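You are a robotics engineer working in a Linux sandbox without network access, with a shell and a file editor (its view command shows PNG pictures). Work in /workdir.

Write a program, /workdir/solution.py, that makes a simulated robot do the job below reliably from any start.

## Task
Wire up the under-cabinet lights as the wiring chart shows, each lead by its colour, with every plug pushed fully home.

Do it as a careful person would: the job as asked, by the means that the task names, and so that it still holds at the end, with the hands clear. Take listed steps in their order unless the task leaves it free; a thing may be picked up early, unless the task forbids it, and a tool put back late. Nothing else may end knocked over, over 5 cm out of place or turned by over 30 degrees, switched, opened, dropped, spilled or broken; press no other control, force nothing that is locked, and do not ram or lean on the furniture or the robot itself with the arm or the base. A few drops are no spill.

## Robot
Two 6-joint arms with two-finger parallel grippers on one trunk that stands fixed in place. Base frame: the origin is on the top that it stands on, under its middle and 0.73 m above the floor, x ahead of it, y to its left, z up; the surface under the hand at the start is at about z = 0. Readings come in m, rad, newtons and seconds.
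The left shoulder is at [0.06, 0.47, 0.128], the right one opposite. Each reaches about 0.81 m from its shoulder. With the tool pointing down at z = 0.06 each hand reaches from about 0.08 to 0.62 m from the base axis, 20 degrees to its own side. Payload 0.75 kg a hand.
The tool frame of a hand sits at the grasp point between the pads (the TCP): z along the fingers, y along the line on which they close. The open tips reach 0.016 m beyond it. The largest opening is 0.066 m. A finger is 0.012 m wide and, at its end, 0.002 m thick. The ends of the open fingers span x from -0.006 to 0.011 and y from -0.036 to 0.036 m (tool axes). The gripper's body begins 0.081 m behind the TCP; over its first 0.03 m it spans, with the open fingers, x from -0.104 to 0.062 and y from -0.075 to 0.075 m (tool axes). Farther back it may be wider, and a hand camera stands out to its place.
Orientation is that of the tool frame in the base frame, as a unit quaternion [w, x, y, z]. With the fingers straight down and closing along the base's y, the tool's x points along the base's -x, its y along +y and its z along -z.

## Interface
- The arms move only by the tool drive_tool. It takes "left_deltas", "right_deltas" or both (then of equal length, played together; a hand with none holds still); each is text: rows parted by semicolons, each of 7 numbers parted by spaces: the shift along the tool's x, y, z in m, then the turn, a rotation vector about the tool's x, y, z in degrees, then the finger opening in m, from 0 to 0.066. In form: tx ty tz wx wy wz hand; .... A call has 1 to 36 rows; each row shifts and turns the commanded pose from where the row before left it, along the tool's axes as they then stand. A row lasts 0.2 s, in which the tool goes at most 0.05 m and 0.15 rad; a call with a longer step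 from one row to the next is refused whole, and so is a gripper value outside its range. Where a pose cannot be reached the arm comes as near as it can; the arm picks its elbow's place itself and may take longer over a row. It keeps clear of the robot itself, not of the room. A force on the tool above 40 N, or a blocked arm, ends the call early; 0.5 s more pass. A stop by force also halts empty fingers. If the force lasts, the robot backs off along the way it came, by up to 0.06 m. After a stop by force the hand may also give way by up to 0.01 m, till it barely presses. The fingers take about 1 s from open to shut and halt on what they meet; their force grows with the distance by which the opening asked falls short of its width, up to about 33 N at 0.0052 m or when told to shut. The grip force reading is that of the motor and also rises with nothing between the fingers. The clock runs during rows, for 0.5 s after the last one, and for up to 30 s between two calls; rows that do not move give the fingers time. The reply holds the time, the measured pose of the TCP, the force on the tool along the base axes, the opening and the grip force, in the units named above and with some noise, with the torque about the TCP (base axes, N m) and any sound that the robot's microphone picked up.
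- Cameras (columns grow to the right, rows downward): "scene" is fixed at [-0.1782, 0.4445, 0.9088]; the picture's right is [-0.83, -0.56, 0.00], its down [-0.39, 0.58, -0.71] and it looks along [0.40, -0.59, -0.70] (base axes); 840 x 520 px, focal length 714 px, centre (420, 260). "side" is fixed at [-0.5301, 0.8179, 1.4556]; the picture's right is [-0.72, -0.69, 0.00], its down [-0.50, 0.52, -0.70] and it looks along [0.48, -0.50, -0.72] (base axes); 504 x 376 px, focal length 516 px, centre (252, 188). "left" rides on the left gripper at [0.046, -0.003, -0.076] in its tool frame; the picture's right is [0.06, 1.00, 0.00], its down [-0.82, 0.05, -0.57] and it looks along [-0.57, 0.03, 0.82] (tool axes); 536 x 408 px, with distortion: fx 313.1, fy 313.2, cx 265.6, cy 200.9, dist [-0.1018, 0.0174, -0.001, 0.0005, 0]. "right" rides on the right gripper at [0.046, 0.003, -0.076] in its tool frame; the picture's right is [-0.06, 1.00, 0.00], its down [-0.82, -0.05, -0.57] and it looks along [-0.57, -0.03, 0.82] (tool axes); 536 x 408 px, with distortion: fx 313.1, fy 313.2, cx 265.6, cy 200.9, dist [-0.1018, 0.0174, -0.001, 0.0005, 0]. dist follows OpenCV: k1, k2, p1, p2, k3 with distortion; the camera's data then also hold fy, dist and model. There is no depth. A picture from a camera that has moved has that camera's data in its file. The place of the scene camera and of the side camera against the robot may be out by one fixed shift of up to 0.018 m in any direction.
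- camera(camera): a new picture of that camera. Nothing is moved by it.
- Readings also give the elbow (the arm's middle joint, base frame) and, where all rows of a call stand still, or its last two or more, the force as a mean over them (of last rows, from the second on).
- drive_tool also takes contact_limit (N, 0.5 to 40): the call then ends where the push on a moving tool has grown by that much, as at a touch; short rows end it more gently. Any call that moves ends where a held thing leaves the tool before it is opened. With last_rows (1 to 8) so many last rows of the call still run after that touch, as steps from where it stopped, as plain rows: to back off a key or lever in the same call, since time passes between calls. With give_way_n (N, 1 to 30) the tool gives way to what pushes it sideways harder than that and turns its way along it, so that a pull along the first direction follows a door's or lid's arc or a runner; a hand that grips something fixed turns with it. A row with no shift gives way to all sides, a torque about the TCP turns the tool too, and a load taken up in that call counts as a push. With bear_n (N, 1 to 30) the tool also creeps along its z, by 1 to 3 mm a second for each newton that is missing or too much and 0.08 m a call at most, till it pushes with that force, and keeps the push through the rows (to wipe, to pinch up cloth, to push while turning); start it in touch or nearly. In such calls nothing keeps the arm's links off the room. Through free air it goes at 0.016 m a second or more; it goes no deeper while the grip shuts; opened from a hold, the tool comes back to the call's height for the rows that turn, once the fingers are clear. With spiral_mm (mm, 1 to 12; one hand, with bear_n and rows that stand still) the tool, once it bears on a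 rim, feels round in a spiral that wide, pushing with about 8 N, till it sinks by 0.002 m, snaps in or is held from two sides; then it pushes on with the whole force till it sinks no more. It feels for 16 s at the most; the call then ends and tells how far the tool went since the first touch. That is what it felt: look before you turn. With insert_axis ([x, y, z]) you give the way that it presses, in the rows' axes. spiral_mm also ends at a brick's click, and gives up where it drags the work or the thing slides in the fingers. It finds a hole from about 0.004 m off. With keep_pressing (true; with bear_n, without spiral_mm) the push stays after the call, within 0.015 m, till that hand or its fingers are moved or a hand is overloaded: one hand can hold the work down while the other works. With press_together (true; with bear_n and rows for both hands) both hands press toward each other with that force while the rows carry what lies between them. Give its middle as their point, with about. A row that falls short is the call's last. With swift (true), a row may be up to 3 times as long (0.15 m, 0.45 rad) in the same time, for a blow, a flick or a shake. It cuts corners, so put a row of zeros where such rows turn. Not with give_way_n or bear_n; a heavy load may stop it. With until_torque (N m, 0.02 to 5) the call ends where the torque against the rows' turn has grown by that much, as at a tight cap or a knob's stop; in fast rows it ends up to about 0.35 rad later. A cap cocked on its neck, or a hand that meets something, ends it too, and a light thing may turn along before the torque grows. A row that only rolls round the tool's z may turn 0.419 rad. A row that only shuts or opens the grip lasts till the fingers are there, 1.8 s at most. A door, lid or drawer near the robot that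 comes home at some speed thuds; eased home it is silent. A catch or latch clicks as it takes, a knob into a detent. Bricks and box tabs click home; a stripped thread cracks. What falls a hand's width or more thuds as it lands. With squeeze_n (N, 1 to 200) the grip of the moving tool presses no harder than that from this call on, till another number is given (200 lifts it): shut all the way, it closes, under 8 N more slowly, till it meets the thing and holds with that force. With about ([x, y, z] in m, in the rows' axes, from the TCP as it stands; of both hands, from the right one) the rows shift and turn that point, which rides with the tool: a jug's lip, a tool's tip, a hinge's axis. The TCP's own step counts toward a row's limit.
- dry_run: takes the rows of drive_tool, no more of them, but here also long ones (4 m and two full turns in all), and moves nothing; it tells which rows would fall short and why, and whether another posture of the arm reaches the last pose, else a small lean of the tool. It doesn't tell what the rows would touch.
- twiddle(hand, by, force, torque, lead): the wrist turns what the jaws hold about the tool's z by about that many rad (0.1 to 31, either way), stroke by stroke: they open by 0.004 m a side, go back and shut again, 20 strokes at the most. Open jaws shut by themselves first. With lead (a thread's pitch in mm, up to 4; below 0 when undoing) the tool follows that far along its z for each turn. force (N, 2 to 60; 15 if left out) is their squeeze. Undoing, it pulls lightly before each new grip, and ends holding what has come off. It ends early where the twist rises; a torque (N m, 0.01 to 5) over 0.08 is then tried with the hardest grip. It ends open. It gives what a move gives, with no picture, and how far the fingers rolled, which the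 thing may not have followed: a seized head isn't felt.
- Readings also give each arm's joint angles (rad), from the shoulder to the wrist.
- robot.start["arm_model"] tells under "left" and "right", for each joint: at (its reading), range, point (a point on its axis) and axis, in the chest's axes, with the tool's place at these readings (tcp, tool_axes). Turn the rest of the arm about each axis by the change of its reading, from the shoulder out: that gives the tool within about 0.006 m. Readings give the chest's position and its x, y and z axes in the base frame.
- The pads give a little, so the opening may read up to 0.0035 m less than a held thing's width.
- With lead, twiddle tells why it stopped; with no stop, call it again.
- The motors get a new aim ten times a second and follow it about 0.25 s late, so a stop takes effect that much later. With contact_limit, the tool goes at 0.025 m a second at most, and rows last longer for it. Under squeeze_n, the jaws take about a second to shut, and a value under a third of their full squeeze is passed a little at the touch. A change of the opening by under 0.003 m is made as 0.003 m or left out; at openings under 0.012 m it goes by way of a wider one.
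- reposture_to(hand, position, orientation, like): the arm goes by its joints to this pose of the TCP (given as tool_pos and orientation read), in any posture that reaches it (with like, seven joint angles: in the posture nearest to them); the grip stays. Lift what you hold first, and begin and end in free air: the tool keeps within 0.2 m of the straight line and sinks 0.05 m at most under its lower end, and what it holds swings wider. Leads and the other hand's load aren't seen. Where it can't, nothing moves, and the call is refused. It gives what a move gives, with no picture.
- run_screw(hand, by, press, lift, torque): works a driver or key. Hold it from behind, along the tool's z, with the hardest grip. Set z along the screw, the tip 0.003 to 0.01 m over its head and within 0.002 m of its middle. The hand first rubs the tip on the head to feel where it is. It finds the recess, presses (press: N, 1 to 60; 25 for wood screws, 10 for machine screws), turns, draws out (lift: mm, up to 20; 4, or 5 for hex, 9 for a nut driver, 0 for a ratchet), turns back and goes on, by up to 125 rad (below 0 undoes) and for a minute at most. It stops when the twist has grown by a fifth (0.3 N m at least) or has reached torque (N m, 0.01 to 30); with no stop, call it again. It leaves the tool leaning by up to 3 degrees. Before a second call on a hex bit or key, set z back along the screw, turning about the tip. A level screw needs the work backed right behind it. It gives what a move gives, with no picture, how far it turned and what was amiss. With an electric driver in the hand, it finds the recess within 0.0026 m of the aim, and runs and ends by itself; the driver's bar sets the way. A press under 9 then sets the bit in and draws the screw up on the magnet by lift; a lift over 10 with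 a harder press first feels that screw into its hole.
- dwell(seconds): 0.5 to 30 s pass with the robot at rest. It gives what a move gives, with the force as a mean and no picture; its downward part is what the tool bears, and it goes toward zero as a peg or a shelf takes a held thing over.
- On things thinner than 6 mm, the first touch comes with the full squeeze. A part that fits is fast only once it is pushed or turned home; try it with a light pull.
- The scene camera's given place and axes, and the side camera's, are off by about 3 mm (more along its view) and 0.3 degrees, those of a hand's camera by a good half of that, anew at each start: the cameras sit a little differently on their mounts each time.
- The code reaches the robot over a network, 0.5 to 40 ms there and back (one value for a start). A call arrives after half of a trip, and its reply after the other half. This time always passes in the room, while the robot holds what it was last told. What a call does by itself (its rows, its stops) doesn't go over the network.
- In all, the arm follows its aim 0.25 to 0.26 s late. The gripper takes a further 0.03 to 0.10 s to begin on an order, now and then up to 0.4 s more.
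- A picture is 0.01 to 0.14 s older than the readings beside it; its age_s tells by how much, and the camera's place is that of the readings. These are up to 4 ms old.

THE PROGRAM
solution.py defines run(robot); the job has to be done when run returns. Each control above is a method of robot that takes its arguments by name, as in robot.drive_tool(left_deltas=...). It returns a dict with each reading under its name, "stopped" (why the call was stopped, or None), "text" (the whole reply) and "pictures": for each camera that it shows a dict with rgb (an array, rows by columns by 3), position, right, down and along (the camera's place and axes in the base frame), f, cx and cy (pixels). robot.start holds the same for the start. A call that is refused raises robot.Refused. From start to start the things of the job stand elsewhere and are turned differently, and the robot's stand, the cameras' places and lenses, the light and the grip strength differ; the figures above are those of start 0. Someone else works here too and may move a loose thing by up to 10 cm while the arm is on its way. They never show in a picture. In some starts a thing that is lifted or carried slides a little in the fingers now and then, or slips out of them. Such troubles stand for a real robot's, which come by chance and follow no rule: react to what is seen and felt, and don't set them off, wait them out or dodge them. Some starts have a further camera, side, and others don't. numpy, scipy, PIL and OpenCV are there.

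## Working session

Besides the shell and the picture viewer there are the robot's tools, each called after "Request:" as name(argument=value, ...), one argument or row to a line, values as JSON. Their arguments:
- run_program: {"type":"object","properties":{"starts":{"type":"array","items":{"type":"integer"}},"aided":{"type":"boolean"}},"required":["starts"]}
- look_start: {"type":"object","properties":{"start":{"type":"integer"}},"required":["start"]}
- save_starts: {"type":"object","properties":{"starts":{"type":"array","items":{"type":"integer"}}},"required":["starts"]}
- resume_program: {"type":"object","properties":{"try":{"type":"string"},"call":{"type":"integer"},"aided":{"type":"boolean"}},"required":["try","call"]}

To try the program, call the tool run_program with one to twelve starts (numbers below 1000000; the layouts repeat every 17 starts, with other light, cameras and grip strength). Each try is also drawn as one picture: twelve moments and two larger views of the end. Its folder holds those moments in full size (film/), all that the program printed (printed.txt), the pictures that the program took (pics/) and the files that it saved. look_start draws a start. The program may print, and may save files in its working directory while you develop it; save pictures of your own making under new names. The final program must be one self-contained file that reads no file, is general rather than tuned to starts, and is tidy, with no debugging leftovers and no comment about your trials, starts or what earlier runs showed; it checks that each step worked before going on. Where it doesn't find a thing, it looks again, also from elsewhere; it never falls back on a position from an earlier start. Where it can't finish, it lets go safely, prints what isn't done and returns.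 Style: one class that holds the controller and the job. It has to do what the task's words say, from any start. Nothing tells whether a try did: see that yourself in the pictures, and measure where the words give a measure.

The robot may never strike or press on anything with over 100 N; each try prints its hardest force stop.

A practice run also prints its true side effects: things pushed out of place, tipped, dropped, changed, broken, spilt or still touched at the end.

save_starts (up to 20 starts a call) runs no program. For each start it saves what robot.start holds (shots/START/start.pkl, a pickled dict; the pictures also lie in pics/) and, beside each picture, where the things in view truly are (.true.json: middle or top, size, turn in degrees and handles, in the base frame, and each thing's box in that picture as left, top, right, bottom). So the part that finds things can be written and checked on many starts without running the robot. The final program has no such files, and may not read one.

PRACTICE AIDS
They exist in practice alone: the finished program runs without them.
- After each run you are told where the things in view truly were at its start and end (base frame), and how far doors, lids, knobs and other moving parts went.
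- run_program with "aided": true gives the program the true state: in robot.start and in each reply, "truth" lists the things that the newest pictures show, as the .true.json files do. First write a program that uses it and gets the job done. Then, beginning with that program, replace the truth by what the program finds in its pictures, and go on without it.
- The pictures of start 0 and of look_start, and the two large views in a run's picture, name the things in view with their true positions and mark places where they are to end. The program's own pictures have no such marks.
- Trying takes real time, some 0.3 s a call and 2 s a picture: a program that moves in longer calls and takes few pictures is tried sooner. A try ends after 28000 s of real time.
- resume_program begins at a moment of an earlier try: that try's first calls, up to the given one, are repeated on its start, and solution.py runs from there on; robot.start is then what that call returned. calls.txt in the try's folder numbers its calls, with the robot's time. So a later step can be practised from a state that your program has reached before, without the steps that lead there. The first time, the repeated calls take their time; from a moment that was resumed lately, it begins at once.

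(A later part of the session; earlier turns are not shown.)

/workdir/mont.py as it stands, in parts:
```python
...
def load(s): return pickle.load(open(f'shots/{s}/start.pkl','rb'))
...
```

```bash
cd /workdir && cat src/b_vision.py && cat t1.py && cat explib.py && cat vw.py && cat mont.py
```

```text
# ---------------------------------------------------------------- pictures

def make_view(picture):
    rgb = picture["rgb"].astype(np.float32)
    return Record(rgb=rgb, hidden=np.zeros(rgb.shape[:2], np.float32),
                  focal=np.array([picture["f"], picture.get("fy", picture["f"])]),
                  centre=np.array([picture["cx"], picture["cy"]]),
                  dist=np.array(picture.get("dist", np.zeros(5)), float),
                  given=pose(nearest_rotation([picture[k] for k in ("right", "down", "along")]),
                             picture["position"]))


def project(view, points):
    """Pixels of points given in the camera's frame."""
    flat = np.clip(points[..., :2] / np.maximum(points[..., 2:], 1e-3), -1.6, 1.6)
    x, y = flat[..., 0], flat[..., 1]
    k1, k2, p1, p2, k3 = view.dist
    r = x * x + y * y
    gain = 1 + r * (k1 + r * (k2 + r * k3))
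    bent = np.stack([x * gain + 2 * p1 * x * y + p2 * (r + 2 * x * x),
                     y * gain + p1 * (r + 2 * y * y) + 2 * p2 * x * y], -1)
    return bent * view.focal + view.centre


def sample(image, pixels):
    flat = pixels.reshape(-1, 2).astype(np.float32)
    padded = np.concatenate([flat, np.zeros((1024 - len(flat) % 1024, 2), np.float32)])
    values = cv2.remap(image, padded.reshape(-1, 1024, 2), None, cv2.INTER_LINEAR,
                       borderMode=cv2.BORDER_REPLICATE)
    return values.reshape((-1,) + image.shape[2:])[:len(flat)].reshape(pixels.shape[:-1] + image.shape[2:])


def visible(view, pixels):
    size = np.array(view.hidden.shape[::-1])
    return ((pixels > 1) & (pixels < size - 2)).all(-1) & (sample(view.hidden, pixels) < 0.5)


def disc(radius):
    return cv2.getStructuringElement(cv2.MORPH_ELLIPSE, (2 * radius + 1, 2 * radius + 1))


def finger_mask(view, mount, opening, margin):
    mask = np.zeros(view.hidden.shape, np.uint8)
    for side in (1, -1):
        corners = (FINGER + [0, opening / 2, 0]) * [1, side, 1]
        outline = np.linspace(corners, np.roll(corners, -1, 0), 8, axis=1).reshape(-1, 3)
        cv2.fillPoly(mask, [project(view, apply(inv(mount), outline)).round().astype(np.int32)], 1)
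    return cv2.dilate(mask, disc(margin)).astype(np.float32)


def first_hit(solid, eye, points):
    """Which of the solid's boxes the rays through the points meet first; -1 for none."""
    rays = points - eye
    rays = np.where(np.abs(rays) < 1e-9, 1e-9, rays)[:, None]
    near, far = (solid.lo - eye) / rays, (solid.hi - eye) / rays
    enter, leave = np.minimum(near, far).max(2), np.maximum(near, far).min(2)
    depth = np.where((enter < leave) & (enter > 0), enter, np.inf)
    return np.where(np.isfinite(depth.min(1)), depth.argmin(1), -1)


def contour(solid, eye, step):
    """Points on the outlines of rounded boxes, with their tangents, normals and box numbers."""
    found = []
    for part, (lo, hi, radius) in enumerate(zip(solid.lo, solid.hi, solid.radius)):
        middle, half = (lo + hi) / 2, (hi - lo) / 2
        for axis in range(3):
            tangent = np.eye(3)[axis]
            count = int(2 * (half[axis] - 0.7 * radius - 0.0003) / step) + 1
            along = (np.arange(count) - (count - 1) / 2) * step
            for signs in ((1, 1), (1, -1), (-1, 1), (-1, -1)):
                outward = np.roll((0,) + signs, axis)
                if (outward * (eye - middle) > half).sum() != 1:
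                    continue
                points = middle + outward * (half - radius) + along[:, None] * tangent
                normals = unit(np.cross(tangent, points - eye))
                normals *= np.sign(normals @ outward)[:, None]
                found.append(np.column_stack([points + radius * normals, np.tile(tangent, (count, 1)),
                                              normals, np.full(count, part)]))
    found = np.concatenate(found)
    return found[:, :3], found[:, 3:6], found[:, 6:9], found[:, 9].astype(int)


def parabola_peak(before, at, after):
    return np.clip(0.5 * (before - after) / np.minimum(before - 2 * at + after, -1e-9), -1, 1)


def match_edges(view, seen, points, tangents, normals, hues, reach, weight):
    """Look along each normal for the fall of its hue.

    Gives rows of (point, pixel found, direction in the picture, weight); the weight is zero
    where an edge that should be in view was not found."""
    local = apply(seen, points)
    pixels = project(view, local)
    along = project(view, apply(seen, points + 1e-3 * tangents)) - pixels
    usable = (np.linalg.norm(along, axis=1) > 0.25) & (local[:, 2] > 0.04)
    along = unit(along)
    across = along[:, ::-1] * [-1, 1]
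    outward = project(view, apply(seen, points + 1e-3 * normals)) - pixels
    across *= np.sign((across * outward).sum(1))[:, None]
    steps = np.arange(-reach - 3, reach + 3.1, 0.5)
    lines = pixels[:, None] + across[:, None] * steps[:, None]
    usable &= visible(view, lines[:, 2:-2:2]).all(1)
    colours = sum(sample(view.rgb, lines + side * along[:, None]) for side in (-1.5, 0, 1.5)) / 3
    profile = (colours * hues[:, None]).sum(2)
    fall = -2 * ndimage.gaussian_filter1d(profile, 1.5, axis=1, order=1)[:, 5:-5]
    steps = steps[5:-5]
    row = np.arange(len(points))
    best = (fall * (1 - 0.4 * (steps / reach) ** 2))[:, 1:-1].argmax(1) + 1
    before, at, after = (fall[row, best + k] for k in (-1, 0, 1))
    good = (at > 2.5) & (at >= 0.97 * np.maximum(before, after))
    offsets = steps[best] + 0.5 * parabola_peak(before, at, after)
    weights = weight * good * np.clip(at / 15, 0, 1)
    return np.column_stack([points, pixels + offsets[:, None] * across, across, weights])[usable]


def match_socket(view, seen, centre, reach):
    """The pixel of an empty socket's middle, or None."""
    pixel = project(view, apply(seen, centre))
    per_mm = project(view, apply(seen, centre + 1e-3 * np.eye(3)[1:])) - pixel
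    coarsest = np.linalg.svd(per_mm)[1][1]
    if not visible(view, pixel[None])[0] or coarsest < 0.55:
        return None
    cell, half = 0.00025, 22
    slack = int(reach / coarsest * 1e-3 / cell) + 3
    y, z = np.meshgrid(*[np.arange(-half - slack, half + slack + 1) * cell] * 2)
    patch = sample(view.rgb, project(view, apply(seen, centre + np.stack([0 * y, y, z], -1)))).mean(2)
    radius = np.hypot(y, z)[slack:-slack, slack:-slack]
    face = RAIL.colour[first_hit(RAIL, centre - [0.1, 0, 0], centre[None])[0]].mean()
    model = np.where(radius < HOLE_RADIUS, 8, np.where(radius < RING_RADIUS, 140, face))
    blur = 0.8e-3 / cell / np.linalg.norm(per_mm, axis=1)[::-1]
    model = ndimage.gaussian_filter(model.astype(np.float32), blur, mode="nearest")
    score = cv2.matchTemplate(patch, model, cv2.TM_CCOEFF_NORMED)
    row, column = np.add(np.unravel_index(score[1:-1, 1:-1].argmax(), (2 * slack - 1,) * 2), 1)
    if score[row, column] < 0.8:
        return None
    offset = np.array([0, column - slack + parabola_peak(*score[row, column - 1:column + 2]),
                       row - slack + parabola_peak(*score[row - 1:row + 2, column])]) * cell
    return project(view, apply(seen, centre + offset))


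def match_rail(view, seen, reach, empty):
    """Matches for the outlines of the rail and its devices, and for the empty sockets."""
    eye = inv(seen)[:3, 3]
    points, tangents, normals, parts = contour(RAIL, eye, 0.005)
    behind = first_hit(RAIL, eye, points + 0.002 * normals)
    contrast = RAIL.colour[parts] - np.vstack([RAIL.colour, TABLE])[behind]
    keep = ((first_hit(RAIL, eye, points - 0.001 * normals) == parts)
            & (first_hit(RAIL, eye, points + 0.004 * normals) == behind)
            & (np.linalg.norm(contrast, axis=1) > 50)
            & ~((behind < 0) & (RAIL.colour[parts, 2] > 90)))
    rows = [match_edges(view, seen, points[keep], tangents[keep], normals[keep],
                        unit(contrast[keep]), min(reach, 8), 0.8 if reach < 8 else 0.05)]
    for name in empty:
        pixel = match_socket(view, seen, SOCKETS[name], reach + 1)
        if pixel is not None:
            rows.append([np.r_[SOCKETS[name], pixel, direction, 15.0] for direction in np.eye(2)])
    return np.concatenate(rows)


def match_plug(view, seen, reach, colour):
    """Matches for the outline of a plug's body and strain relief."""
    eye = inv(seen)[:3, 3]
    points, tangents, normals, _ = contour(BODY, eye, 0.0012)
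    _, relief = plug_outlines(view, seen)
    pixels = project(view, apply(seen, points))
    keep = np.array([cv2.pointPolygonTest(relief, tuple(p), True) < -2 for p in pixels])
    parts = [(points[keep], tangents[keep], normals[keep])]
    (x0, r0), (x1, r1) = RELIEF
    share = np.linspace(0.1, 0.9, 7)[:, None]
    for side in (1, -1):
        normal = side * unit(np.cross([1, 0, 0], eye))
        points = (x0 + share * (x1 - x0)) * np.array([1, 0, 0]) + (r0 + share * (r1 - r0)) * normal
        points = points[first_hit(BODY, eye, points + 0.001 * normal) < 0]
        tangent = unit(np.array([x1 - x0, 0, 0]) + (r1 - r0) * normal)
        parts.append((points, np.tile(tangent, (len(points), 1)), np.tile(normal, (len(points), 1))))
    points, tangents, normals = (np.concatenate(column) for column in zip(*parts))
    hues = np.tile(HUES[colour], (len(points), 1))
    return match_edges(view, seen, points, tangents, normals, hues, reach, 2.0)


def plug_outlines(view, seen):
    """The convex outlines in the picture of a plug's body and of its strain relief."""
    signs = np.array([(x, y, z) for x in (1, -1) for y in (1, -1) for z in (1, -1)])
    body = np.concatenate([signs * (BODY.hi[0] - 0.0008 * (1 - e)) for e in np.eye(3)])
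    angles = np.radians(np.arange(0, 360, 30))
    relief = np.concatenate([np.column_stack([np.full(12, x), r * np.cos(angles), r * np.sin(angles)])
                             for x, r in RELIEF])
    return [cv2.convexHull(project(view, apply(seen, p)).astype(np.float32)) for p in (body, relief)]


def fit(view, model, mean, covariance, matcher, reaches, start=None):
    """Fit a state to a picture, against its prior.

    model(state) is the thing's pose in the camera's frame, and matcher(pose, reach) gives
    the matches near that pose."""
    precision = np.linalg.inv(covariance)
    state = np.array(mean if start is None else start, float)
    for reach in reaches:
        seen = model(state)
        rows = matcher(seen, reach)
        points, pixels, directions, weights = rows[:, :3], rows[:, 3:5], rows[:, 5:7], rows[:, 7]

        def misses(at):
            return ((project(view, apply(at, points)) - pixels) * directions).sum(1)

        slope = (jacobian(lambda v: misses(seen @ twist(v)), np.zeros(6))
                 @ jacobian(lambda s: untwist(inv(seen) @ model(s)), state))
        for scale in (reach / 2, reach / 4, reach / 6, reach / 8):
            miss = misses(model(state))
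            weighted = slope.T * weights / (1 + (miss / max(scale, 0.6)) ** 2)
            information = weighted @ slope + precision
            state = state - np.linalg.solve(information, weighted @ miss + precision @ (state - mean))
    agree = (np.abs(misses(model(state))) < 1.0) & (weights > 0)
    return Record(state=state, covariance=np.linalg.inv(information), rows=rows, agree=agree,
                  share=agree.sum() / max(len(rows), 1), support=weights[agree].sum(),
                  surprise=np.sqrt((state - mean) @ precision @ (state - mean)))


def rail_likeness(view, candidates, blur):
    """How well the picture's colours agree with the rail at each of the candidate poses."""
    seen = candidates[len(candidates) // 2]
    ys = np.arange(-0.36, 0.40, 0.008)
    section = ([(x, 0.0) for x in (-0.02, -0.01, 0.02, 0.05)] + [(0.0, z) for z in (0.005, 0.015, 0.035)]
               + [(x, 0.044) for x in (0.008, 0.02, 0.035)])
    points = np.array([(x, y, z) for x, z in section for y in ys])
    parts = first_hit(RAIL, inv(seen)[:3, 3], points)
    local = apply(seen, points)
    keep = ((parts >= 0) | (points[:, 0] < 0)) & (np.abs(local[:, :2]).max(1) < 1.1 * local[:, 2])
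    keep = np.random.default_rng(0).permutation(np.flatnonzero(keep))[:400]
    mix = np.array([[0.33, 2.5], [0.33, 0.0], [0.33, -2.5]], np.float32)
    expected = np.vstack([RAIL.colour, TABLE])[parts[keep]] @ mix
    image = cv2.GaussianBlur(view.rgb, (0, 0), blur) @ mix
    scores = []
    for batch in np.array_split(candidates, len(candidates) // 2000 + 1):
        pixels = project(view, points[keep] @ batch[:, :3, :3].transpose(0, 2, 1) + batch[:, None, :3, 3])
        weight = visible(view, pixels)[..., None]
        count = weight.sum(1, keepdims=True) + 1e-6
        a, b = ((v - (v * weight).sum(1, keepdims=True) / count) * weight
                for v in (sample(image, pixels), expected))
        score = (a * b).sum((1, 2)) / np.sqrt((a * a).sum((1, 2)) * (b * b).sum((1, 2)) + 1e-6)
        scores.append(score * np.minimum(count[:, 0, 0] / (0.5 * len(keep) + 1), 1))
    return np.concatenate(scores)


def search_rail(view, candidates_at, middle, span, counts, blur):
    """A coarse-to-fine grid search for the rail over three numbers."""
    span = np.array(span, float)
    for _ in range(3):
        axes = [m + np.linspace(-s, s, n) for m, s, n in zip(middle, span, counts)]
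        grid = np.stack(np.meshgrid(*axes), -1).reshape(-1, 3)
        scores = rail_likeness(view, candidates_at(grid), blur)
        middle = grid[scores.argmax()]
        span, counts, blur = 3 * span / (np.array(counts) - 1), (7, 7, 7), max(blur / 2, 1)
    return candidates_at(middle[None])[0], scores.max()


def poses(rotations, places):
    matrices = np.tile(np.eye(4), (len(rotations), 1, 1))
    matrices[:, :3, :3], matrices[:, :3, 3] = rotations, places
    return matrices


def find_rail_on_table(view):
    """The rail's pose in the base frame, roughly, from a fixed camera."""
    def candidates_at(grid):
        return inv(view.given) @ poses(turn("z", grid[:, 2:]), grid * [1, 1, 0])

    seen, score = search_rail(view, candidates_at, (0.45, 0.0, 0.0), (0.24, 0.42, 20), (33, 43, 11), 4)
    return view.given @ seen, score


def aim_at_rail(view, seen, span):
    """The rail's pose in a hand's camera, allowing for an error in the camera's aim."""
    def candidates_at(grid):
        return poses(Rotation.from_rotvec(grid, degrees=True).as_matrix(), 0) @ seen

    return search_rail(view, candidates_at, (0, 0, 0), (span,) * 3, (15, 15, 9), 3)
import pickle,time,sys
exec(open('src/a_geom.py').read()+open('src/b_vision.py').read())
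np.set_printoptions(precision=4,suppress=True,linewidth=160)
for s in range(17):
    d=pickle.load(open(f'shots/{s}/start.pkl','rb')); t=time.time(); out=[]
    for c in('scene','side'):
        R,sc=find_rail_on_table(make_view(d['pictures'][c])); out+=[R[:2,3],round(heading(R),1),round(sc,2)]
    e=0
    for h in('left','right'):
        ch=make_chain(d['arm_model'][h],np.array(d['chest position']))
        for q in np.random.default_rng(0).uniform([-1,-.3,.5,-2,.3,-2.5],[1,.9,2.5,2,1.8,2.5],(10,6)):
            e=max(e,np.abs(backward(ch,forward(ch,q))-q).max())
    print(s,*out,'ik err %.4f'%e,'%.1fs'%(time.time()-t))
import numpy as np, pickle, time, os
from scipy.spatial.transform import Rotation as Rot
np.set_printoptions(precision=4,suppress=True,linewidth=160)
def q2R(q): return Rot.from_quat([q[1],q[2],q[3],q[0]]).as_matrix()
DOWN=np.diag([-1.,1,-1])
def ori(yaw=0,tilt=0,roll=0):
    return Rot.from_euler('ZXY',[yaw,roll,-tilt],degrees=True).as_matrix()@DOWN
class Rig:
    def __init__(s,robot):
        s.r=robot; s.last=robot.start; s.log=[('start',{},robot.start)]
        s.cmd={h:s.pose(h) for h in('left','right')}
        s.op={h:0.066 for h in('left','right')}
    def pose(s,h): return q2R(s.last[h+'_orientation']),np.array(s.last[h+'_tool_pos'])
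    def call(s,name,**k):
        t=time.time()
        o=getattr(s.r,name)(**k)
        if 'right_tool_pos' in o: s.last=o
        s.log.append((name,k,o,{h:s.cmd[h] for h in s.cmd}))
        return o
    def rows(s,h,R1,p1,op=None,v=0.04,w=0.13,hold=0):
        R0,p0=s.cmd[h]; p1=np.array(p1,float)
        if op is not None: s.op[h]=op
        rv=Rot.from_matrix(R0.T@R1).as_rotvec()
        n=max(1,int(np.ceil(max(np.linalg.norm(p1-p0)/v,np.linalg.norm(rv)/w))))
        out=[];R=R0
        for i in range(n):
            d=R.T@(p1-p0)/n
            out.append([*d,*np.degrees(rv/n),s.op[h]]); R=R@Rot.from_rotvec(rv/n).as_matrix()
        out+=[[0,0,0,0,0,0,s.op[h]]]*hold
        return ';'.join(' '.join('%.6f'%x for x in r) for r in out)
    def move(s,h,R1,p1,op=None,v=0.04,hold=0,show=True,**k):
        t=s.rows(h,R1,p1,op,v,hold=hold)
        s.cmd[h]=(R1,np.array(p1,float))
        o=s.call('drive_tool',**{h+'_deltas':t},**k)
        R,p=s.pose(h)
        if show: print(len(s.log)-1,h,'cmd',np.array(p1),'err mm',(p-p1)*1000,'rot',np.degrees(Rot.from_matrix(R@R1.T).as_rotvec()).round(2),'F',o[h+'_force'],'op',o[h+'_opening'],o[h+'_gripper_force'],o['stopped'],list(o['pictures']))
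        return o
    def save(s):
        pickle.dump(s.log,open('log.pkl','wb'))
import pickle,cv2,numpy as np,sys
def pics(run):
    L=pickle.load(open(f'runs/{run}/log.pkl','rb'))
    out=[]
    for i,e in enumerate(L):
        for c,p in e[2].get('pictures',{}).items(): out.append((i,c,p))
    return L,out
def sheet(ims,name,cols=3):
    h=max(i.shape[0] for i in ims); w=max(i.shape[1] for i in ims)
    rows=(len(ims)+cols-1)//cols
    S=np.zeros((rows*h,cols*w,3),np.uint8)
    for k,i in enumerate(ims): S[k//cols*h:k//cols*h+i.shape[0],k%cols*w:k%cols*w+i.shape[1]]=i
    cv2.imwrite(name,S)
def bgr(p,label=None,scale=1):
    im=np.ascontiguousarray(p['rgb'][::-1,::-1,::-1] if 'dist' in p else p['rgb'][:,:,::-1])
    if scale!=1: im=cv2.resize(im,None,fx=scale,fy=scale,interpolation=cv2.INTER_CUBIC)
    if label is not None: cv2.putText(im,str(label),(5,20),0,.6,(0,255,255),2)
    return im
if __name__=='__main__':
    L,P=pics(sys.argv[1])
    P=[x for x in P if x[0]>0 and x[1] in('left','right')]
    if len(sys.argv)>2: P=[x for x in P if x[0] in eval(sys.argv[2])]
    sc=float(sys.argv[3]) if len(sys.argv)>3 else 1
    print([x[0] for x in P])
    sheet([bgr(p,i,sc) for i,c,p in P],'v/s.png',max(1,int(3/sc+.5)))
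import pickle,cv2,numpy as np,sys
def load(s): return pickle.load(open(f'shots/{s}/start.pkl','rb'))
if __name__=='__main__':
  for g,ss in enumerate([range(0,4),range(4,8),range(8,12),range(12,16),range(16,17)]):
    ims=[]
    for s in ss:
        d=load(s); im=d['pictures']['scene']['rgb'][:,:,::-1].copy()
        print(s,list(d['pictures']),d['right_tool_pos'],d['left_tool_pos'],d['pictures']['scene']['position'],d['pictures']['scene']['f'],d['pictures']['right']['f'],im.shape)
        cv2.putText(im,str(s),(10,30),0,1,(0,0,255),2); ims.append(im)
    while len(ims)<4: ims.append(np.zeros_like(ims[0]))
    cv2.imwrite(f'v/sc{g}.png',np.vstack([np.hstack(ims[:2]),np.hstack(ims[2:])]))
```

View /workdir/start0/pics/000_scene.png

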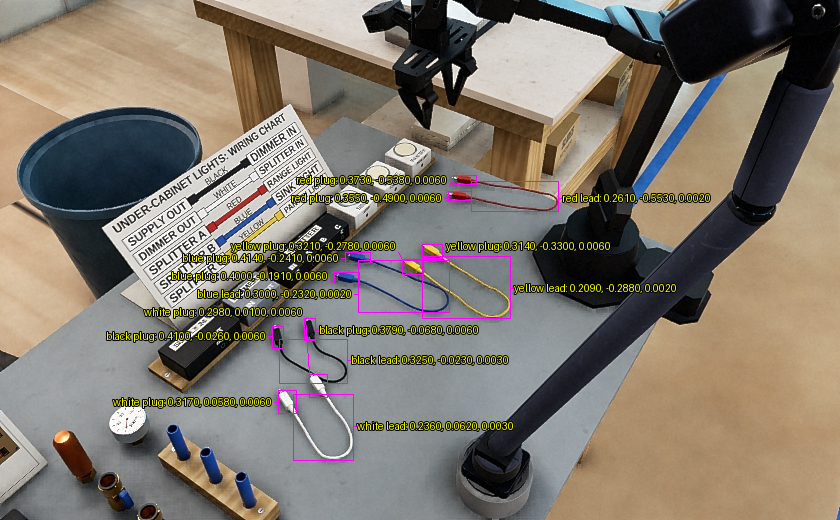

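```bash
cd /workdir && cat solution.py | sed -n 38,200p; cat k2.py; cat kin.py; cat k3.py
```

```text
    def save(s):
        pickle.dump(s.log,open('log.pkl','wb'))
def run(robot):
    g=Rig(robot)
    h='right'
    def shot(h,R,p,op=None):
        g.move(h,R,p,op); g.call('camera',camera=h)
    shot(h,ori(0,15),[0.36,-0.25,0.30])
    shot(h,ori(0,20),[0.38,-0.40,0.20])
    shot(h,ori(0,20),[0.38,-0.10,0.20])
    for y in (0.03,-0.08,-0.2,-0.3,-0.4,-0.5): shot(h,ori(0,35),[0.39,y,0.11])
    for y in (-0.5,-0.42,-0.34,-0.26,-0.18,-0.1,-0.02): shot(h,ori(0,20),[0.41,y,0.06])
    for y in (0.04,-0.06,-0.18,-0.3,-0.42,-0.5): shot(h,ori(0,40),[0.41,y,0.055])
    shot(h,ori(25,35),[0.38,-0.42,0.07])
    shot(h,ori(-25,35),[0.38,-0.36,0.07])
    shot(h,ori(25,35),[0.38,-0.15,0.07])
    shot(h,ori(-25,35),[0.38,-0.12,0.07])
    shot(h,ori(0,35),[0.32,-0.2,0.05])
    shot(h,ori(0,35),[0.40,-0.2,0.07])
    p=np.array([0.40,-0.2,0.07])
    for d in ([0,0.01,0],[0,0,0],[0,-0.01,0],[0,0,0],[0,0,0.01],[0,0,0],[0,0,-0.01],[0,0,0],[0.01,0,0],[0,0,0],[-0.01,0,0],[0,0,0]):
        g.move(h,ori(0,35),p+d)
        if not any(d): g.call('camera',camera=h)
    g.move(h,ori(0,35),[0.36,-0.45,0.15])
    h='left'
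    g.move(h,ori(0,0),[0.36,0.45,0.27])
    shot(h,ori(0,20),[0.38,0.1,0.22])
    shot(h,ori(0,35),[0.38,0.05,0.11])
    shot(h,ori(0,35),[0.41,0.05,0.06])
    shot(h,ori(0,35),[0.41,-0.03,0.06])
    shot(h,ori(-25,35),[0.38,0.08,0.06])
    shot(h,ori(0,20),[0.40,0.05,0.06])
    g.call('camera',camera='scene')
    g.save()
from kin import *
from vw import *
from explib import q2R
from scipy.optimize import least_squares
BA=pickle.load(open('ba.pkl','rb'))
def grav(ch,q):
    M,ax,pt=ch.frames(q); t=np.zeros(6)
    for j0,m,c in((1,.8,(pt[1]+pt[2])/2),(2,.7,(pt[2]+pt[4])/2),(5,.9,ap(M,np.array([-.01,0,-.11])))):
        t[:j0+1]+=(ax*np.cross(c-pt,[0,0,-9.8*m])).sum(1)[:j0+1]
    return t
for run,(F,M) in BA.items():
    L,_=pics(run); st=L[0][2]; h='right'
    ch=Chain(st,h); Fs=[f for f in F if f['hand']==h and len(f['K'])>=2]
    sg={};prev=None;s=np.zeros(6)
    for i,e in enumerate(L):
        if h+'_joint angles' in e[2]:
            q=np.array(e[2][h+'_joint angles'])[J6]
            if prev is not None: s=np.clip(s+(q-prev)/.01,-1,1)
            prev=q
        sg[i]=s
    D=[]
    for f in Fs:
        q=np.array(f['o'][h+'_joint angles'])[J6]; D.append((f,q,ch.fk(q),inv(f['tool'])@f['v'].read,grav(ch,q),sg[f['i']]))
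    def res(x,use):
        out=[]; rail=T(Rot.from_euler('z',x[2]).as_matrix(),[.46+x[0],-.215+x[1],0])
        for f,q,M0,mount,g,s in D:
            C=f['C'].copy(); C[:3,3]*=.98577+x[3]
            tool=ch.fk(q+x[4:10]+x[10:16]*g*use[0]-x[16:22]*s*use[1])@inv(M0)@f['tool']
            d=untwist(inv(tool)@rail@C@inv(mount@twist(x[22:28])))
            out+=[d[:3]*1e3,np.degrees(d[3:])*5]
        return np.concatenate(out+[x[4:10]/.05*.3,x[10:16]/.01*.3,x[16:22]/.01*.3,x[22:25]/.0015*.3,x[25:28]/.003*.3,[x[2]/.05*.3]])
    print(run,len(D))
    for use in((0,0),(1,0),(1,1)):
        r=least_squares(res,np.zeros(28),args=(use,),loss='soft_l1'); e=r.fun[:6*len(D)].reshape(-1,6); e[:,3:]/=5
        print('  ',use,'rms',np.sqrt((e**2).mean(0)).round(2))
    x=r.x; print('   rail',x[:2].round(4),np.degrees(x[2]).round(2),'scale',x[3].round(4),'off',np.degrees(x[4:10]).round(2),'\n   sag deg/Nm',np.degrees(x[10:16]).round(2),'backl',np.degrees(x[16:22]).round(2),'mount',(x[22:25]*1e3).round(1),np.degrees(x[25:28]).round(2))
from vis import *
J6=[0,1,3,4,5,6]
class Chain:
    def __init__(s,start,h):
        m=start['arm_model'][h]; ch=np.array(start['chest position'])
        s.q0=np.array(m['at'])[J6]; s.lim=np.array(m['range'])[J6]
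        s.ax=np.array(m['axis'])[J6]; s.ax/=np.linalg.norm(s.ax,axis=1,keepdims=True); s.pt=np.array(m['point'])[J6]+ch
        u,_,v=np.linalg.svd(np.array(m['tool_axes']).T); s.M=T(u@v,np.array(m['tcp'])+ch)
    def frames(s,q):
        A=np.eye(4); ax=[];pt=[]
        Rs=Rot.from_rotvec(s.ax*(q-s.q0)[:,None]).as_matrix()
        for R,a,p in zip(Rs,s.ax,s.pt):
            ax.append(A[:3,:3]@a); pt.append(ap(A,p)); A=A@T(R,p-R@p)
        return A@s.M,np.array(ax),np.array(pt)
    def fk(s,q): return s.frames(q)[0]
    def jac(s,q):
        M,ax,pt=s.frames(q)
        return np.vstack([np.cross(ax,M[:3,3]-pt).T,ax.T])
    def ik(s,X,q,n=30):
        q=np.array(q,float)
        for i in range(n):
            M=s.fk(q); e=np.r_[X[:3,3]-M[:3,3],Rot.from_matrix(X[:3,:3]@M[:3,:3].T).as_rotvec()]
            if np.abs(e).max()<1e-6: break
            J=s.jac(q); d=np.linalg.solve(J.T@J+1e-5*np.eye(6),J.T@e); q+=d*min(1,.4/np.abs(d).max())
        return q
from kin import *
from vw import *
from explib import q2R
for run,rng in(('002_start0',range(1,45)),('003_start5',range(1,42))):
    L,_=pics(run); h='right'; ch=Chain(L[0][2],h); prev=np.array(L[0][2][h+'_joint angles'])[J6]; pc=prev
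    print(run)
    for i in rng:
        e=L[i]
        if e[0]!='drive_tool': continue
        o=e[2]; q=np.array(o[h+'_joint angles'])[J6]; q=ch.ik(T(q2R(o[h+'_orientation']),o[h+'_tool_pos']),q); qc=ch.ik(T(*e[3][h]),q)
        tau=ch.jac(q).T@np.r_[o[h+'_force'],o[h+'_wrist_torque']]
        print('%2d'%i,'dcmd',' '.join('%5.0f'%x for x in (qc-pc)*1e3),'| err',' '.join('%5.1f'%x for x in(q-qc)*1e3),'| tau',' '.join('%5.2f'%x for x in tau)); pc=qc
```

```bash
cd /workdir && python3 vw.py 003_start0 "range(0,200)" 0.6 && python3 -c "
import pickle
L=pickle.load(open('runs/003_start0/log.pkl','rb'))
print(L[0][2].keys()); print(L[0][2]['text'] if 'text' in L[0][2] else '')
print(L[1][2].keys()); print(L[1][2]['text'])
p=L[0][2]['pictures']['right']; print({k:v for k,v in p.items() if k!='rgb'})
print(L[0][2]['arm_model']['right'])
"
```

```text
[2, 4, 6, 8, 10, 12, 14, 16, 18, 20, 22, 24, 26, 28, 30, 32, 34, 36, 38, 40, 42, 44, 46, 48, 50, 52, 54, 56, 59, 62, 65, 68, 71, 74, 78, 80, 82, 84, 86, 88]
dict_keys(['stopped', 'text', 'clock', 'left_tool_pos', 'left_orientation', 'left_force', 'left_wrist_torque', 'left_opening', 'left_gripper_force', 'left_joint angles', 'left_elbow', 'right_tool_pos', 'right_orientation', 'right_force', 'right_wrist_torque', 'right_opening', 'right_gripper_force', 'right_joint angles', 'right_elbow', 'chest position', 'chest axes', 'truth', 'pictures', 'arm_model'])
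clock: 0.0
left_tool_pos: [0.3954, 0.4709, 0.2033]
left_orientation: [-0.007, 0.001, 1.0, 0.001]
left_force: [0.4, -0.9, 0.0]
left_wrist_torque: [-0.01, 0.04, 0.02]
left_opening: 0.0659
left_gripper_force: 0.1
left_joint angles: [-0.002, -0.066, 0.0, 1.731, -0.002, 1.491, -0.005]
left_elbow: [0.1, 0.4699, 0.4308]
right_tool_pos: [0.2895, -0.3016, 0.3268]
right_orientation: [-0.005, -0.002, 1.0, -0.003]
right_force: [0.0, 0.5, -0.6]
right_wrist_torque: [0.01, 0.0, 0.01]
right_opening: 0.0659
right_gripper_force: 0.0
right_joint angles: [0.632, -0.188, 0.0, 1.445, 0.002, 1.899, 0.628]
right_elbow: [0.0619, -0.469, 0.4341]
chest position: [0.0, 0.0002, 0.1281]
chest axes: [[1.0, 0.0, 0.0], [0.0, 1.0, 0.0], [0.0, 0.0, 1.0]]
dict_keys(['stopped', 'text', 'clock', 'left_tool_pos', 'left_orientation', 'left_force', 'left_wrist_torque', 'left_opening', 'left_gripper_force', 'left_joint angles', 'left_elbow', 'right_tool_pos', 'right_orientation', 'right_force', 'right_wrist_torque', 'right_opening', 'right_gripper_force', 'right_joint angles', 'right_elbow', "right joints allow a turn about the tool's z of", 'chest position', 'chest axes', 'truth', 'pictures'])
clock: 1.1
left_tool_pos: [0.3957, 0.4709, 0.2033]
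left_orientation: [-0.006, 0.002, 1.0, 0.001]
left_force: [2.3, 0.9, 1.6]
left_wrist_torque: [-0.07, 0.19, 0.03]
left_opening: 0.0659
left_gripper_force: 0.0
left_joint angles: [-0.002, -0.066, 0.0, 1.731, -0.002, 1.491, -0.005]
left_elbow: [0.1, 0.4699, 0.4308]
right_tool_pos: [0.3593, -0.2521, 0.2985]
right_orientation: [0.124, -0.001, 0.992, -0.002]
right_force: [-5.1, -4.4, -4.1]
right_wrist_torque: [-0.09, 0.2, 0.0]
right_opening: 0.0659
right_gripper_force: 0.0
right_joint angles: [0.717, -0.068, 0.0, 1.435, -0.164, 1.59, 0.696]
right_elbow: [0.0889, -0.4439, 0.4311]
right joints allow a turn about the tool's z of: [2.269, -3.665]
chest position: [0.0, 0.0002, 0.1281]
chest axes: [[1.0, 0.0, 0.0], [0.0, 1.0, 0.0], [0.0, 0.0, 1.0]]
{'position': array([ 0.2441, -0.2987,  0.4033]), 'right': array([ 0.0551,  0.9985, -0.008 ]), 'down': array([ 0.8234, -0.0409,  0.5659]), 'along': array([ 0.5647, -0.0377, -0.8244]), 'f': 313.1, 'cx': 265.6, 'cy': 200.9, 'fy': 313.2, 'dist': array([-0.1018,  0.0174, -0.001 ,  0.0005,  0.    ]), 'model': 'radial', 'age_s': 0.026}
{'at': [0.63216, -0.18937, 0.0, 1.44583, 0.00192, 1.89805, 0.62849], 'range': [[-3.05433, 3.05433], [-1.81514, 1.22173], [0.0, 0.0], [0.03491, 3.10669], [-3.05433, 3.05433], [-1.8326, 2.19911], [-3.05433, 3.05433]], 'point': [[0.06, -0.47, -0.048], [0.06, -0.47, 0.0], [0.06, -0.47, 0.0], [0.0616, -0.4688, 0.3059], [0.2151, -0.3564, 0.3677], [0.2918, -0.3002, 0.3986], [0.2906, -0.3009, 0.2939]], 'axis': [[0.0, 0.0, 1.0], [-0.5908, 0.8068, 0.0], [0.0, 0.0, 0.0], [-0.5908, 0.8068, 0.0], [0.7673, 0.5619, 0.3091], [-0.5913, 0.8064, 0.0018], [-0.0116, -0.0062, -0.9999]], 'slides': [False, False, False, False, False, False, False], 'tcp': [0.2896, -0.3015, 0.1989], 'tool_axes': [[-0.9999, -0.0035, 0.0108], [-0.0035, 1.0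, -0.0062], [-0.0108, -0.0062, -0.9999]]}
```

View /workdir/v/s.png

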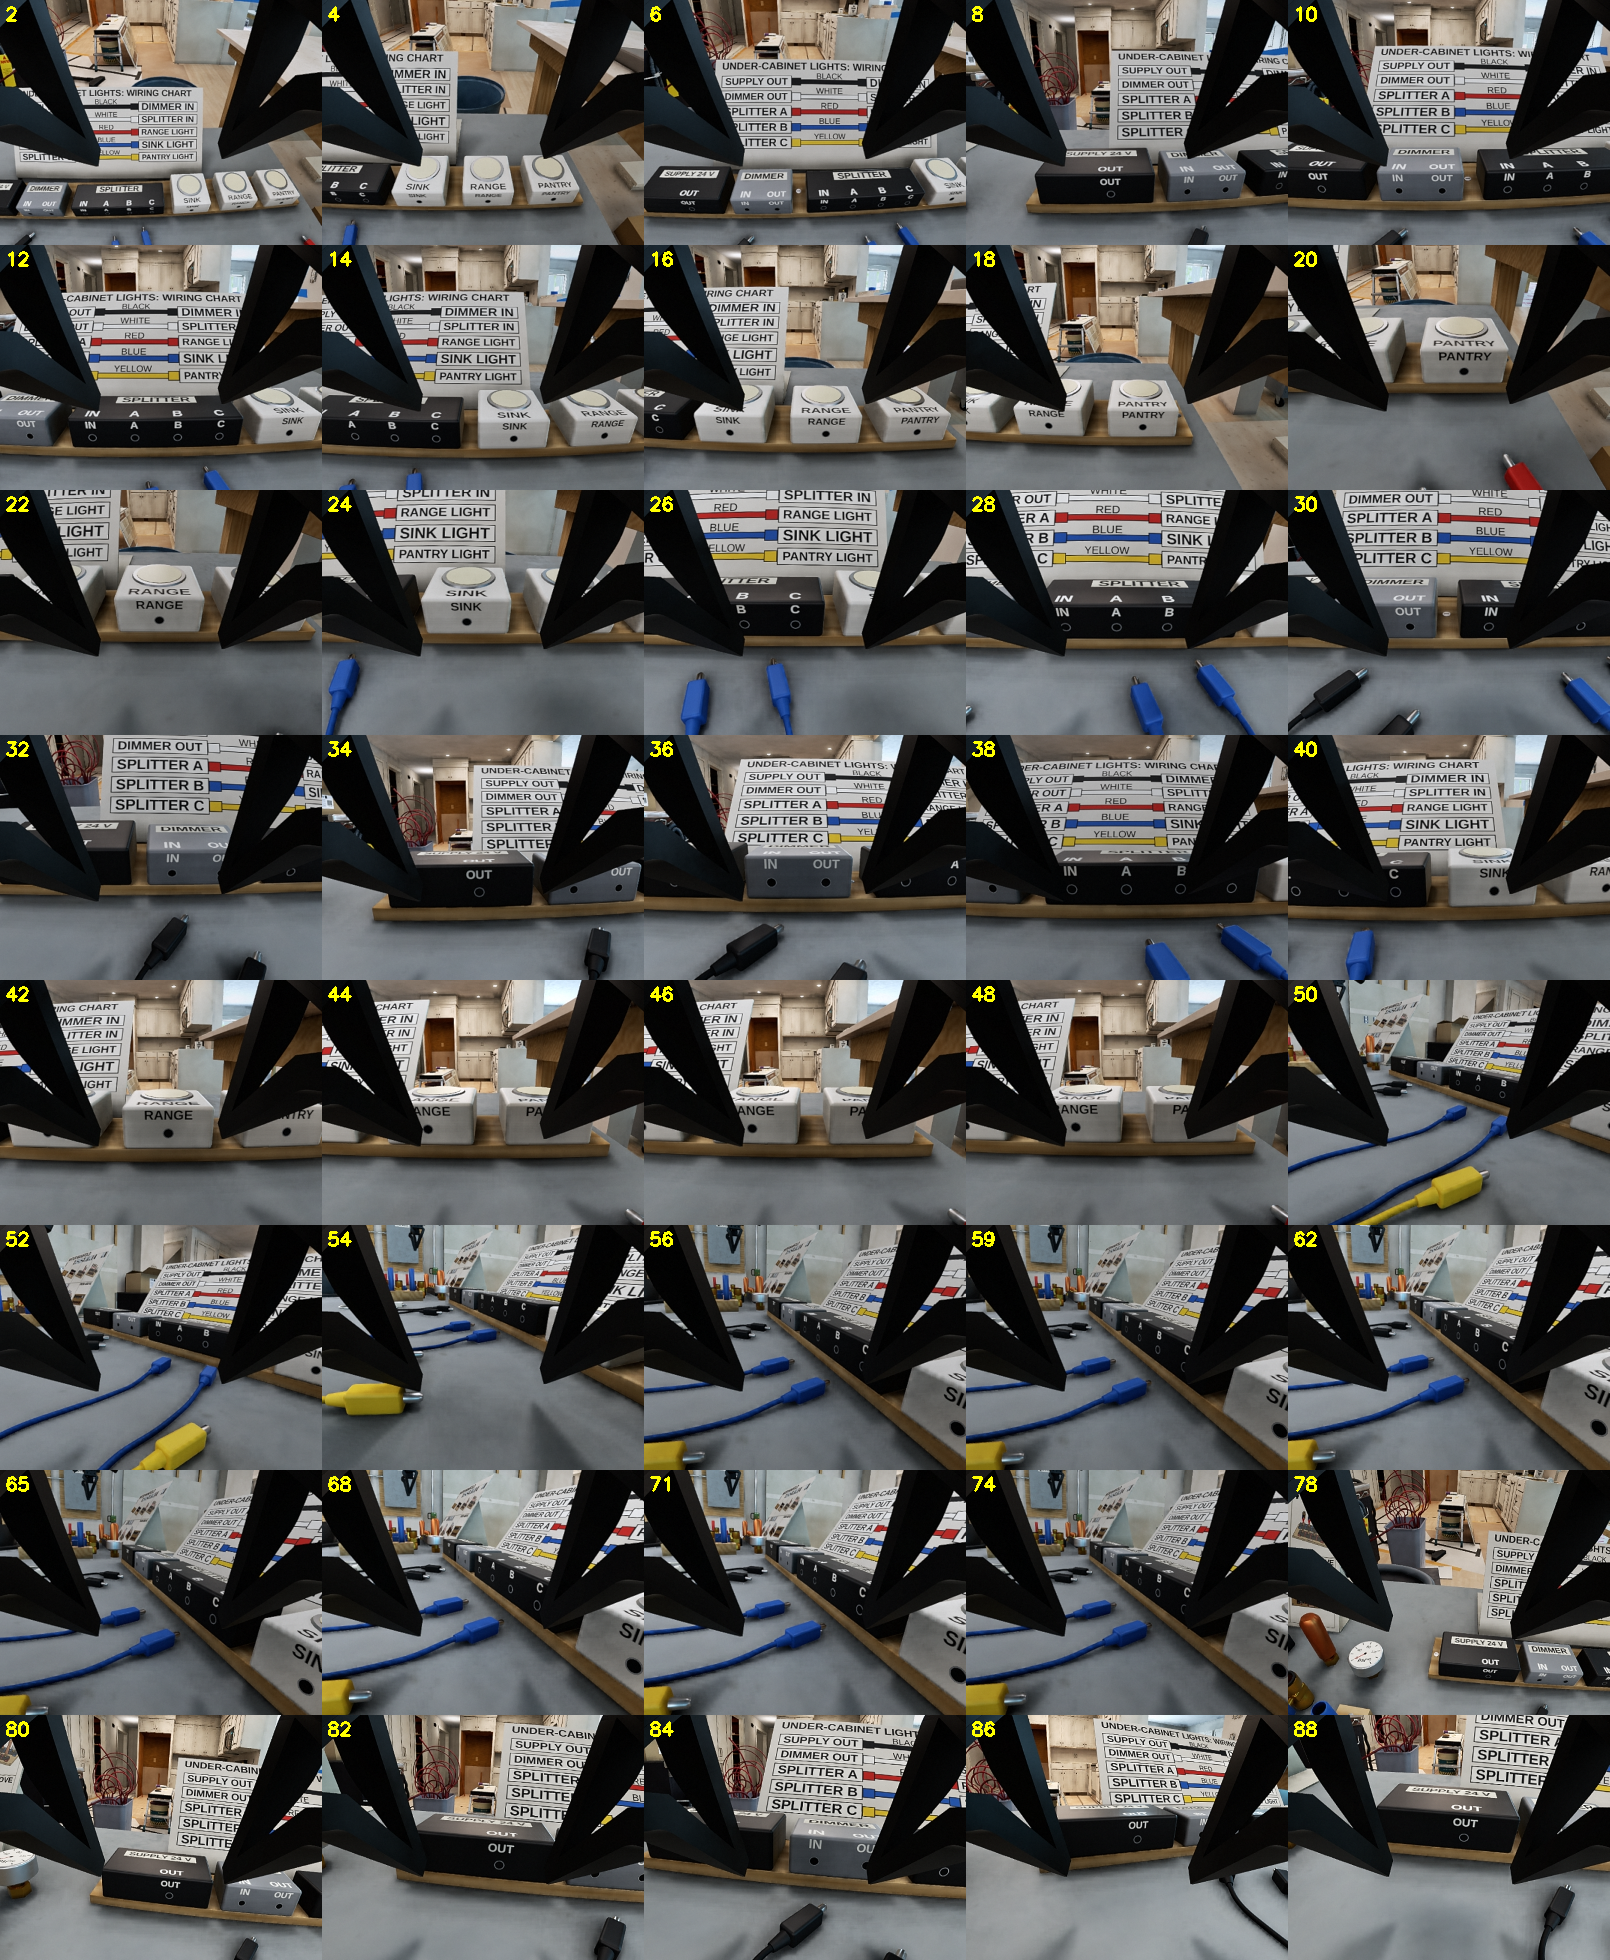

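```bash
cd /workdir && python3 k3.py; df -h /workdir | tail -1; du -sh runs/003_start0 runs/003_start0/*; python3 -c "
import pickle
L=pickle.load(open('runs/003_start0/log.pkl','rb'))
for i in (41,43,45,47,49,53):
    t=L[i][2]['text']; print(i,L[i][2]['stopped'],[l for l in t.split('\n') if not l.startswith(('left','chest','right_'))], L[i][2]['right_joint angles'])
"
```

```text
002_start0
 1 dcmd   -16   -26   287    -2  -275   -13 | err   1.9  14.9 -14.3   0.9  11.1  -2.0 | tau  0.18 -0.14 -2.26  0.13 -1.20 -0.00
 2 dcmd     0    -0    -0    -0     0     0 | err   2.3  14.2 -10.0   0.9   7.4  -1.6 | tau  0.18 -0.13 -2.51  0.13 -1.25 -0.00
 3 dcmd     0     0     0     0     0     0 | err   2.3  14.2 -10.0   0.9   7.4  -1.6 | tau  0.16  0.06 -1.86  0.18 -0.99  0.05
 5 dcmd  -353  -221   765  -312 -1118  -124 | err  -4.6   7.2 -16.2  28.6  18.4 -20.5 | tau  0.18 -0.34 -1.80  0.03 -0.77  0.07
 7 dcmd  -390   313   -32   678  -301  -955 | err   3.1  -4.5   7.3  14.1  14.3 -20.5 | tau  0.17  0.19  1.85 -0.04  0.95  0.00
 9 dcmd   336    10   -11  -910    27  1167 | err  -9.5  -4.7   7.1  56.7  -8.9 -53.4 | tau -0.01  0.06  1.71  0.09  0.54  0.01
11 dcmd   295    83   -98  -291   151   518 | err  -3.8  -7.7   5.9  25.1  -3.5 -23.2 | tau -0.43 -0.06  1.77  0.24  0.67  0.08
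13 dcmd   224   129  -169   -13   151   182 | err  -0.8  -5.3   8.4  -0.4  -3.4  -2.9 | tau -0.24  0.25  2.32  0.23  0.81 -0.10
15 dcmd   161   155  -229    56   142    55 | err   1.5  -3.2   6.4  -3.7  -1.3  -0.8 | tau -0.65  0.52  2.21  0.25  0.92 -0.06
17 dcmd   115   177  -289    71   147    -9 | err   0.4  -8.2  13.2  -3.8  -2.9   1.0 | tau -0.33 -0.35  1.69  0.27  1.03 -0.01
19 dcmd    85   213  -374    71   173   -54 | err   1.2  -1.1   7.8  -3.8  -2.2   1.5 | tau -1.62  0.70  3.01  0.27  1.99 -0.00
21 dcmd    57   266  -497    59   220  -100 | err   1.8   4.0   4.6  -3.6  -2.5  -0.3 | tau -1.66  0.66  2.77  0.12  2.69  0.02
24 dcmd  -248  -954  1488  -229  -556   206 | err  -1.3  11.0  -7.7   5.7   4.3  -2.1 | tau  0.66  0.16 -2.03 -0.18 -1.00  0.07
26 dcmd    -6     4    -4     1    -3    -6 | err   0.7   6.0   0.9   1.2   3.7   0.3 | tau  0.29  0.24 -0.96 -0.15 -0.41 -0.02
27 dcmd    -5     4    -4     1    -3    -6 | err   0.6   1.9   5.4   0.6   4.7  -1.6 | tau  0.27  0.77  0.50  0.13  0.07 -0.02
28 dcmd    -5     4    -5     1    -3    -6 | err   1.7  -1.3   8.1  -2.0   4.3   3.6 | tau -0.25  0.56  1.64  0.23  0.79 -0.03
29 dcmd     5    -4     5    -1     3     6 | err  -4.3   2.7   2.3   3.3   2.2  -6.4 | tau -0.22  0.92  0.98  0.16  0.23 -0.00
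30 dcmd     5    -4     4    -1     3     6 | err  -6.8   6.5  -3.5   6.5   0.8  -9.3 | tau  0.20  0.08 -0.79 -0.02 -0.44  0.07
31 dcmd     6    -4     4    -1     3     6 | err  -3.7  10.8  -7.4   2.1   0.2  -2.5 | tau  0.53 -0.12 -2.30 -0.26 -1.25  0.07
32 dcmd     4     5    -6     1     3     3 | err  -5.0   4.5  -0.3   1.7  -3.6  -4.1 | tau  0.30  0.33 -0.71 -0.01 -0.72  0.03
33 dcmd     4     5    -6     1     3     3 | err  -5.1   0.1   5.1   0.9  -4.9  -5.1 | tau -0.06  0.76  1.68  0.36  0.27  0.00
34 dcmd     4     5    -6     1     3     3 | err  -5.1  -4.6   8.2   2.3  -3.2  -4.9 | tau -0.63  0.62  2.33  0.45  0.77  0.07
35 dcmd    -4    -5     6    -1    -3    -3 | err  -0.8  -0.1   1.8   3.7   0.5  -3.4 | tau -0.10  0.07  0.39  0.15  0.21  0.05
36 dcmd    -4    -5     6    -1    -3    -3 | err   1.4   4.1  -3.2   4.4   2.3  -2.6 | tau  0.48 -0.05 -0.75  0.04 -0.33  0.06
37 dcmd    -4    -5     6    -1    -3    -3 | err   1.0   9.2  -8.9   4.6   5.6  -0.1 | tau  0.83  0.04 -2.02 -0.16 -0.99  0.06
38 dcmd    -0    -5    -3     7     5    -9 | err  -0.5  13.1  -4.2  -3.3  -1.6   0.5 | tau  0.75  0.47 -1.42 -0.15 -1.01 -0.01
39 dcmd    -0    -5    -3     7     5    -9 | err  -1.3  13.7  -0.6  -2.7  -6.7   1.9 | tau  0.16  1.15 -0.16 -0.01 -0.71 -0.01
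40 dcmd    -0    -5    -3     7     5    -9 | err   0.7  15.3  -0.1  -2.5  -1.2   2.6 | tau  0.19  1.22  0.23  0.05 -0.60 -0.04
41 dcmd     0     5     3    -7    -5     9 | err  -0.4   9.6  -2.5   5.2   2.0  -7.4 | tau  0.33  0.71 -0.21  0.17 -0.40  0.10
42 dcmd     0     5     3    -7    -5     9 | err  -0.3   4.5  -4.0   1.6   2.8  -4.3 | tau  0.73 -0.16 -1.48 -0.06 -0.63  0.06
43 dcmd     0     5     3    -7    -5     9 | err  -0.5  -0.6  -4.7   0.4   1.8  -0.6 | tau  0.15 -0.91 -1.57 -0.24 -0.26  0.07
44 dcmd     0     0     0    -0     0     0 | err   0.1   0.3  -5.3  -0.1   3.9  -0.2 | tau  0.06 -0.58 -0.06 -0.00  0.09 -0.01
003_start5
 1 dcmd   528    59  -109  -170  -162   510 | err   0.2 -16.4  21.6   3.4   3.9  -5.4 | tau -0.02  0.65  2.43  0.24  1.57 -0.02
 3 dcmd  -454  -242   595    69  -491  -403 | err   2.7  14.3  -5.1  -7.1   2.7   7.3 | tau  0.06 -0.08 -2.24 -0.13 -1.36 -0.00
 5 dcmd   702   620  -740  -190   263   706 | err   5.2  -1.3  16.2 -10.4  -4.4   7.4 | tau -0.69  0.79  2.86  0.23  1.81  0.06
 7 dcmd   191   434  -343  -296  -109   289 | err   7.4  -7.2  22.6  -3.3   1.6  -0.4 | tau -0.91  1.08  3.08  0.54  2.40  0.02
 9 dcmd   -98  -361   621   -61  -267    82 | err   7.5  24.2  -1.7  -6.2  11.6   5.0 | tau  0.87  0.14 -2.73 -0.38 -1.89 -0.00
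11 dcmd  -169  -296   435   -46  -203   -43 | err   2.0  11.6   2.3  -7.8   9.0  10.0 | tau  0.68  0.45 -2.06 -0.15 -1.30  0.10
13 dcmd  -229  -214   257    34  -158  -197 | err  11.1   9.9  -3.5 -16.1  12.5  16.5 | tau  0.51  0.54 -1.72 -0.20 -1.01 -0.01
15 dcmd  -354  -158   156   252  -155  -509 | err   0.9  10.0   0.9 -14.3  -1.5   9.3 | tau  0.21  0.36 -1.88 -0.16 -0.95 -0.04
17 dcmd  -453   -32    28   605   -41  -924 | err   6.6   9.2   6.8  -0.5 -17.1  -3.5 | tau  0.03 -0.02  0.24 -0.05  0.01 -0.05
19 dcmd    32   272  -171  -129   152   136 | err   0.7 -11.1  11.7  14.2  -4.3  -6.0 | tau -0.19  0.54  2.25 -0.05  0.98  0.03
21 dcmd   282     8   -10  -176     6   413 | err  -0.7  -6.5   9.0   5.0  -6.3  -2.1 | tau  0.14  0.29  2.31  0.18  1.10  0.05
23 dcmd   257    70   -87  -135    54   351 | err  -0.8 -15.7  20.0  -1.7  -7.7   3.5 | tau -0.16  0.50  2.39  0.19  1.08  0.06
25 dcmd   208   116  -157   -71    86   244 | err  -2.4 -11.2  14.3  -3.0  -2.5   0.3 | tau -0.42  0.25  1.90  0.15  0.93  0.05
27 dcmd   159   148  -221   -23   112   150 | err  -0.4 -16.5  25.3  -6.0  -5.8   3.1 | tau -0.63  0.44  2.21  0.10  1.16  0.01
29 dcmd   120   179  -291     3   141    82 | err   4.4  -1.9  15.0 -10.7  -6.6   4.5 | tau -0.26  0.29  2.53  0.19  1.61 -0.02
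31 dcmd    91   228  -402    15   192    30 | err   4.6  -5.3  18.7 -11.3  -6.1   1.2 | tau -0.69  0.38  2.59  0.02  2.02 -0.04
33 dcmd   149   149  -142  -392   -40   299 | err  -2.5  13.6 -13.7   2.7  10.1 -13.5 | tau -1.30  0.35  2.32  0.31  2.29  0.01
35 dcmd   -86  -315   583  -116  -249   154 | err  -2.1  26.5  -6.8  -3.6   4.7   0.6 | tau  1.25  1.07 -2.03 -0.20 -1.74  0.02
37 dcmd  -157  -272   462  -164  -218   101 | err  -5.2  26.5 -14.9  -3.2   4.2  -2.9 | tau  0.63  0.73 -2.08 -0.35 -1.18  0.01
39 dcmd  -264  -223   329  -188  -219     8 | err  -4.7  31.2 -16.1 -17.8  -1.0  17.6 | tau  0.65  0.39 -1.82 -0.23 -0.77  0.02
41 dcmd  -432  -147   183  -110  -289  -218 | err  -2.5  23.7 -19.9   7.9  -1.4  -7.3 | tau -0.16  0.56 -1.66 -0.19 -0.12 -0.09
/dev/vda        252G  2.6G   79G   4% /
49M	runs/003_start0
41 None ['clock: 25.0', "right joints allow a turn about the tool's z of: [1.571, -4.538]"] [0.229, -0.094, 0.0, 2.51, -1.26, 0.155, 1.44]
43 None ['clock: 26.2', "right hand out of reach, approached as far as the arm can: row 2 (row 2: the arm can't take that pose from this posture; short by 0.007 m and 0.0 rad)", "right joints allow a turn about the tool's z of: [3.316, -4.189]"] [0.026, -0.106, 0.0, 2.539, -1.058, 0.023, 1.079]
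45 None ['clock: 27.0', "right hand out of reach, approached as far as the arm can: row 1 (row 1: the arm can't take that pose from this posture; short by 0.019 m and 0.105 rad)", "right joints allow a turn about the tool's z of: [3.491, -3.84]"] [0.03, -0.11, 0.0, 2.541, -0.972, 0.021, 0.986]
47 None ['clock: 27.8', "right hand out of reach, approached as far as the arm can: row 1 (row 1: the arm can't take that pose from this posture; short by 0.009 m and 0.122 rad)", "right joints allow a turn about the tool's z of: [3.316, -3.84]"] [0.035, -0.11, 0.0, 2.541, -0.897, 0.03, 0.92]
49 None ['clock: 30.2', "right joints allow a turn about the tool's z of: [4.538, -1.571]"] [0.557, -0.169, 0.0, 2.611, -1.864, -0.145, 1.583]
53 None ['clock: 32.7', "right joints allow a turn about the tool's z of: [1.92, -4.014]"] [0.038, 0.024, 0.0, 2.452, -2.009, -0.616, 1.04]
```

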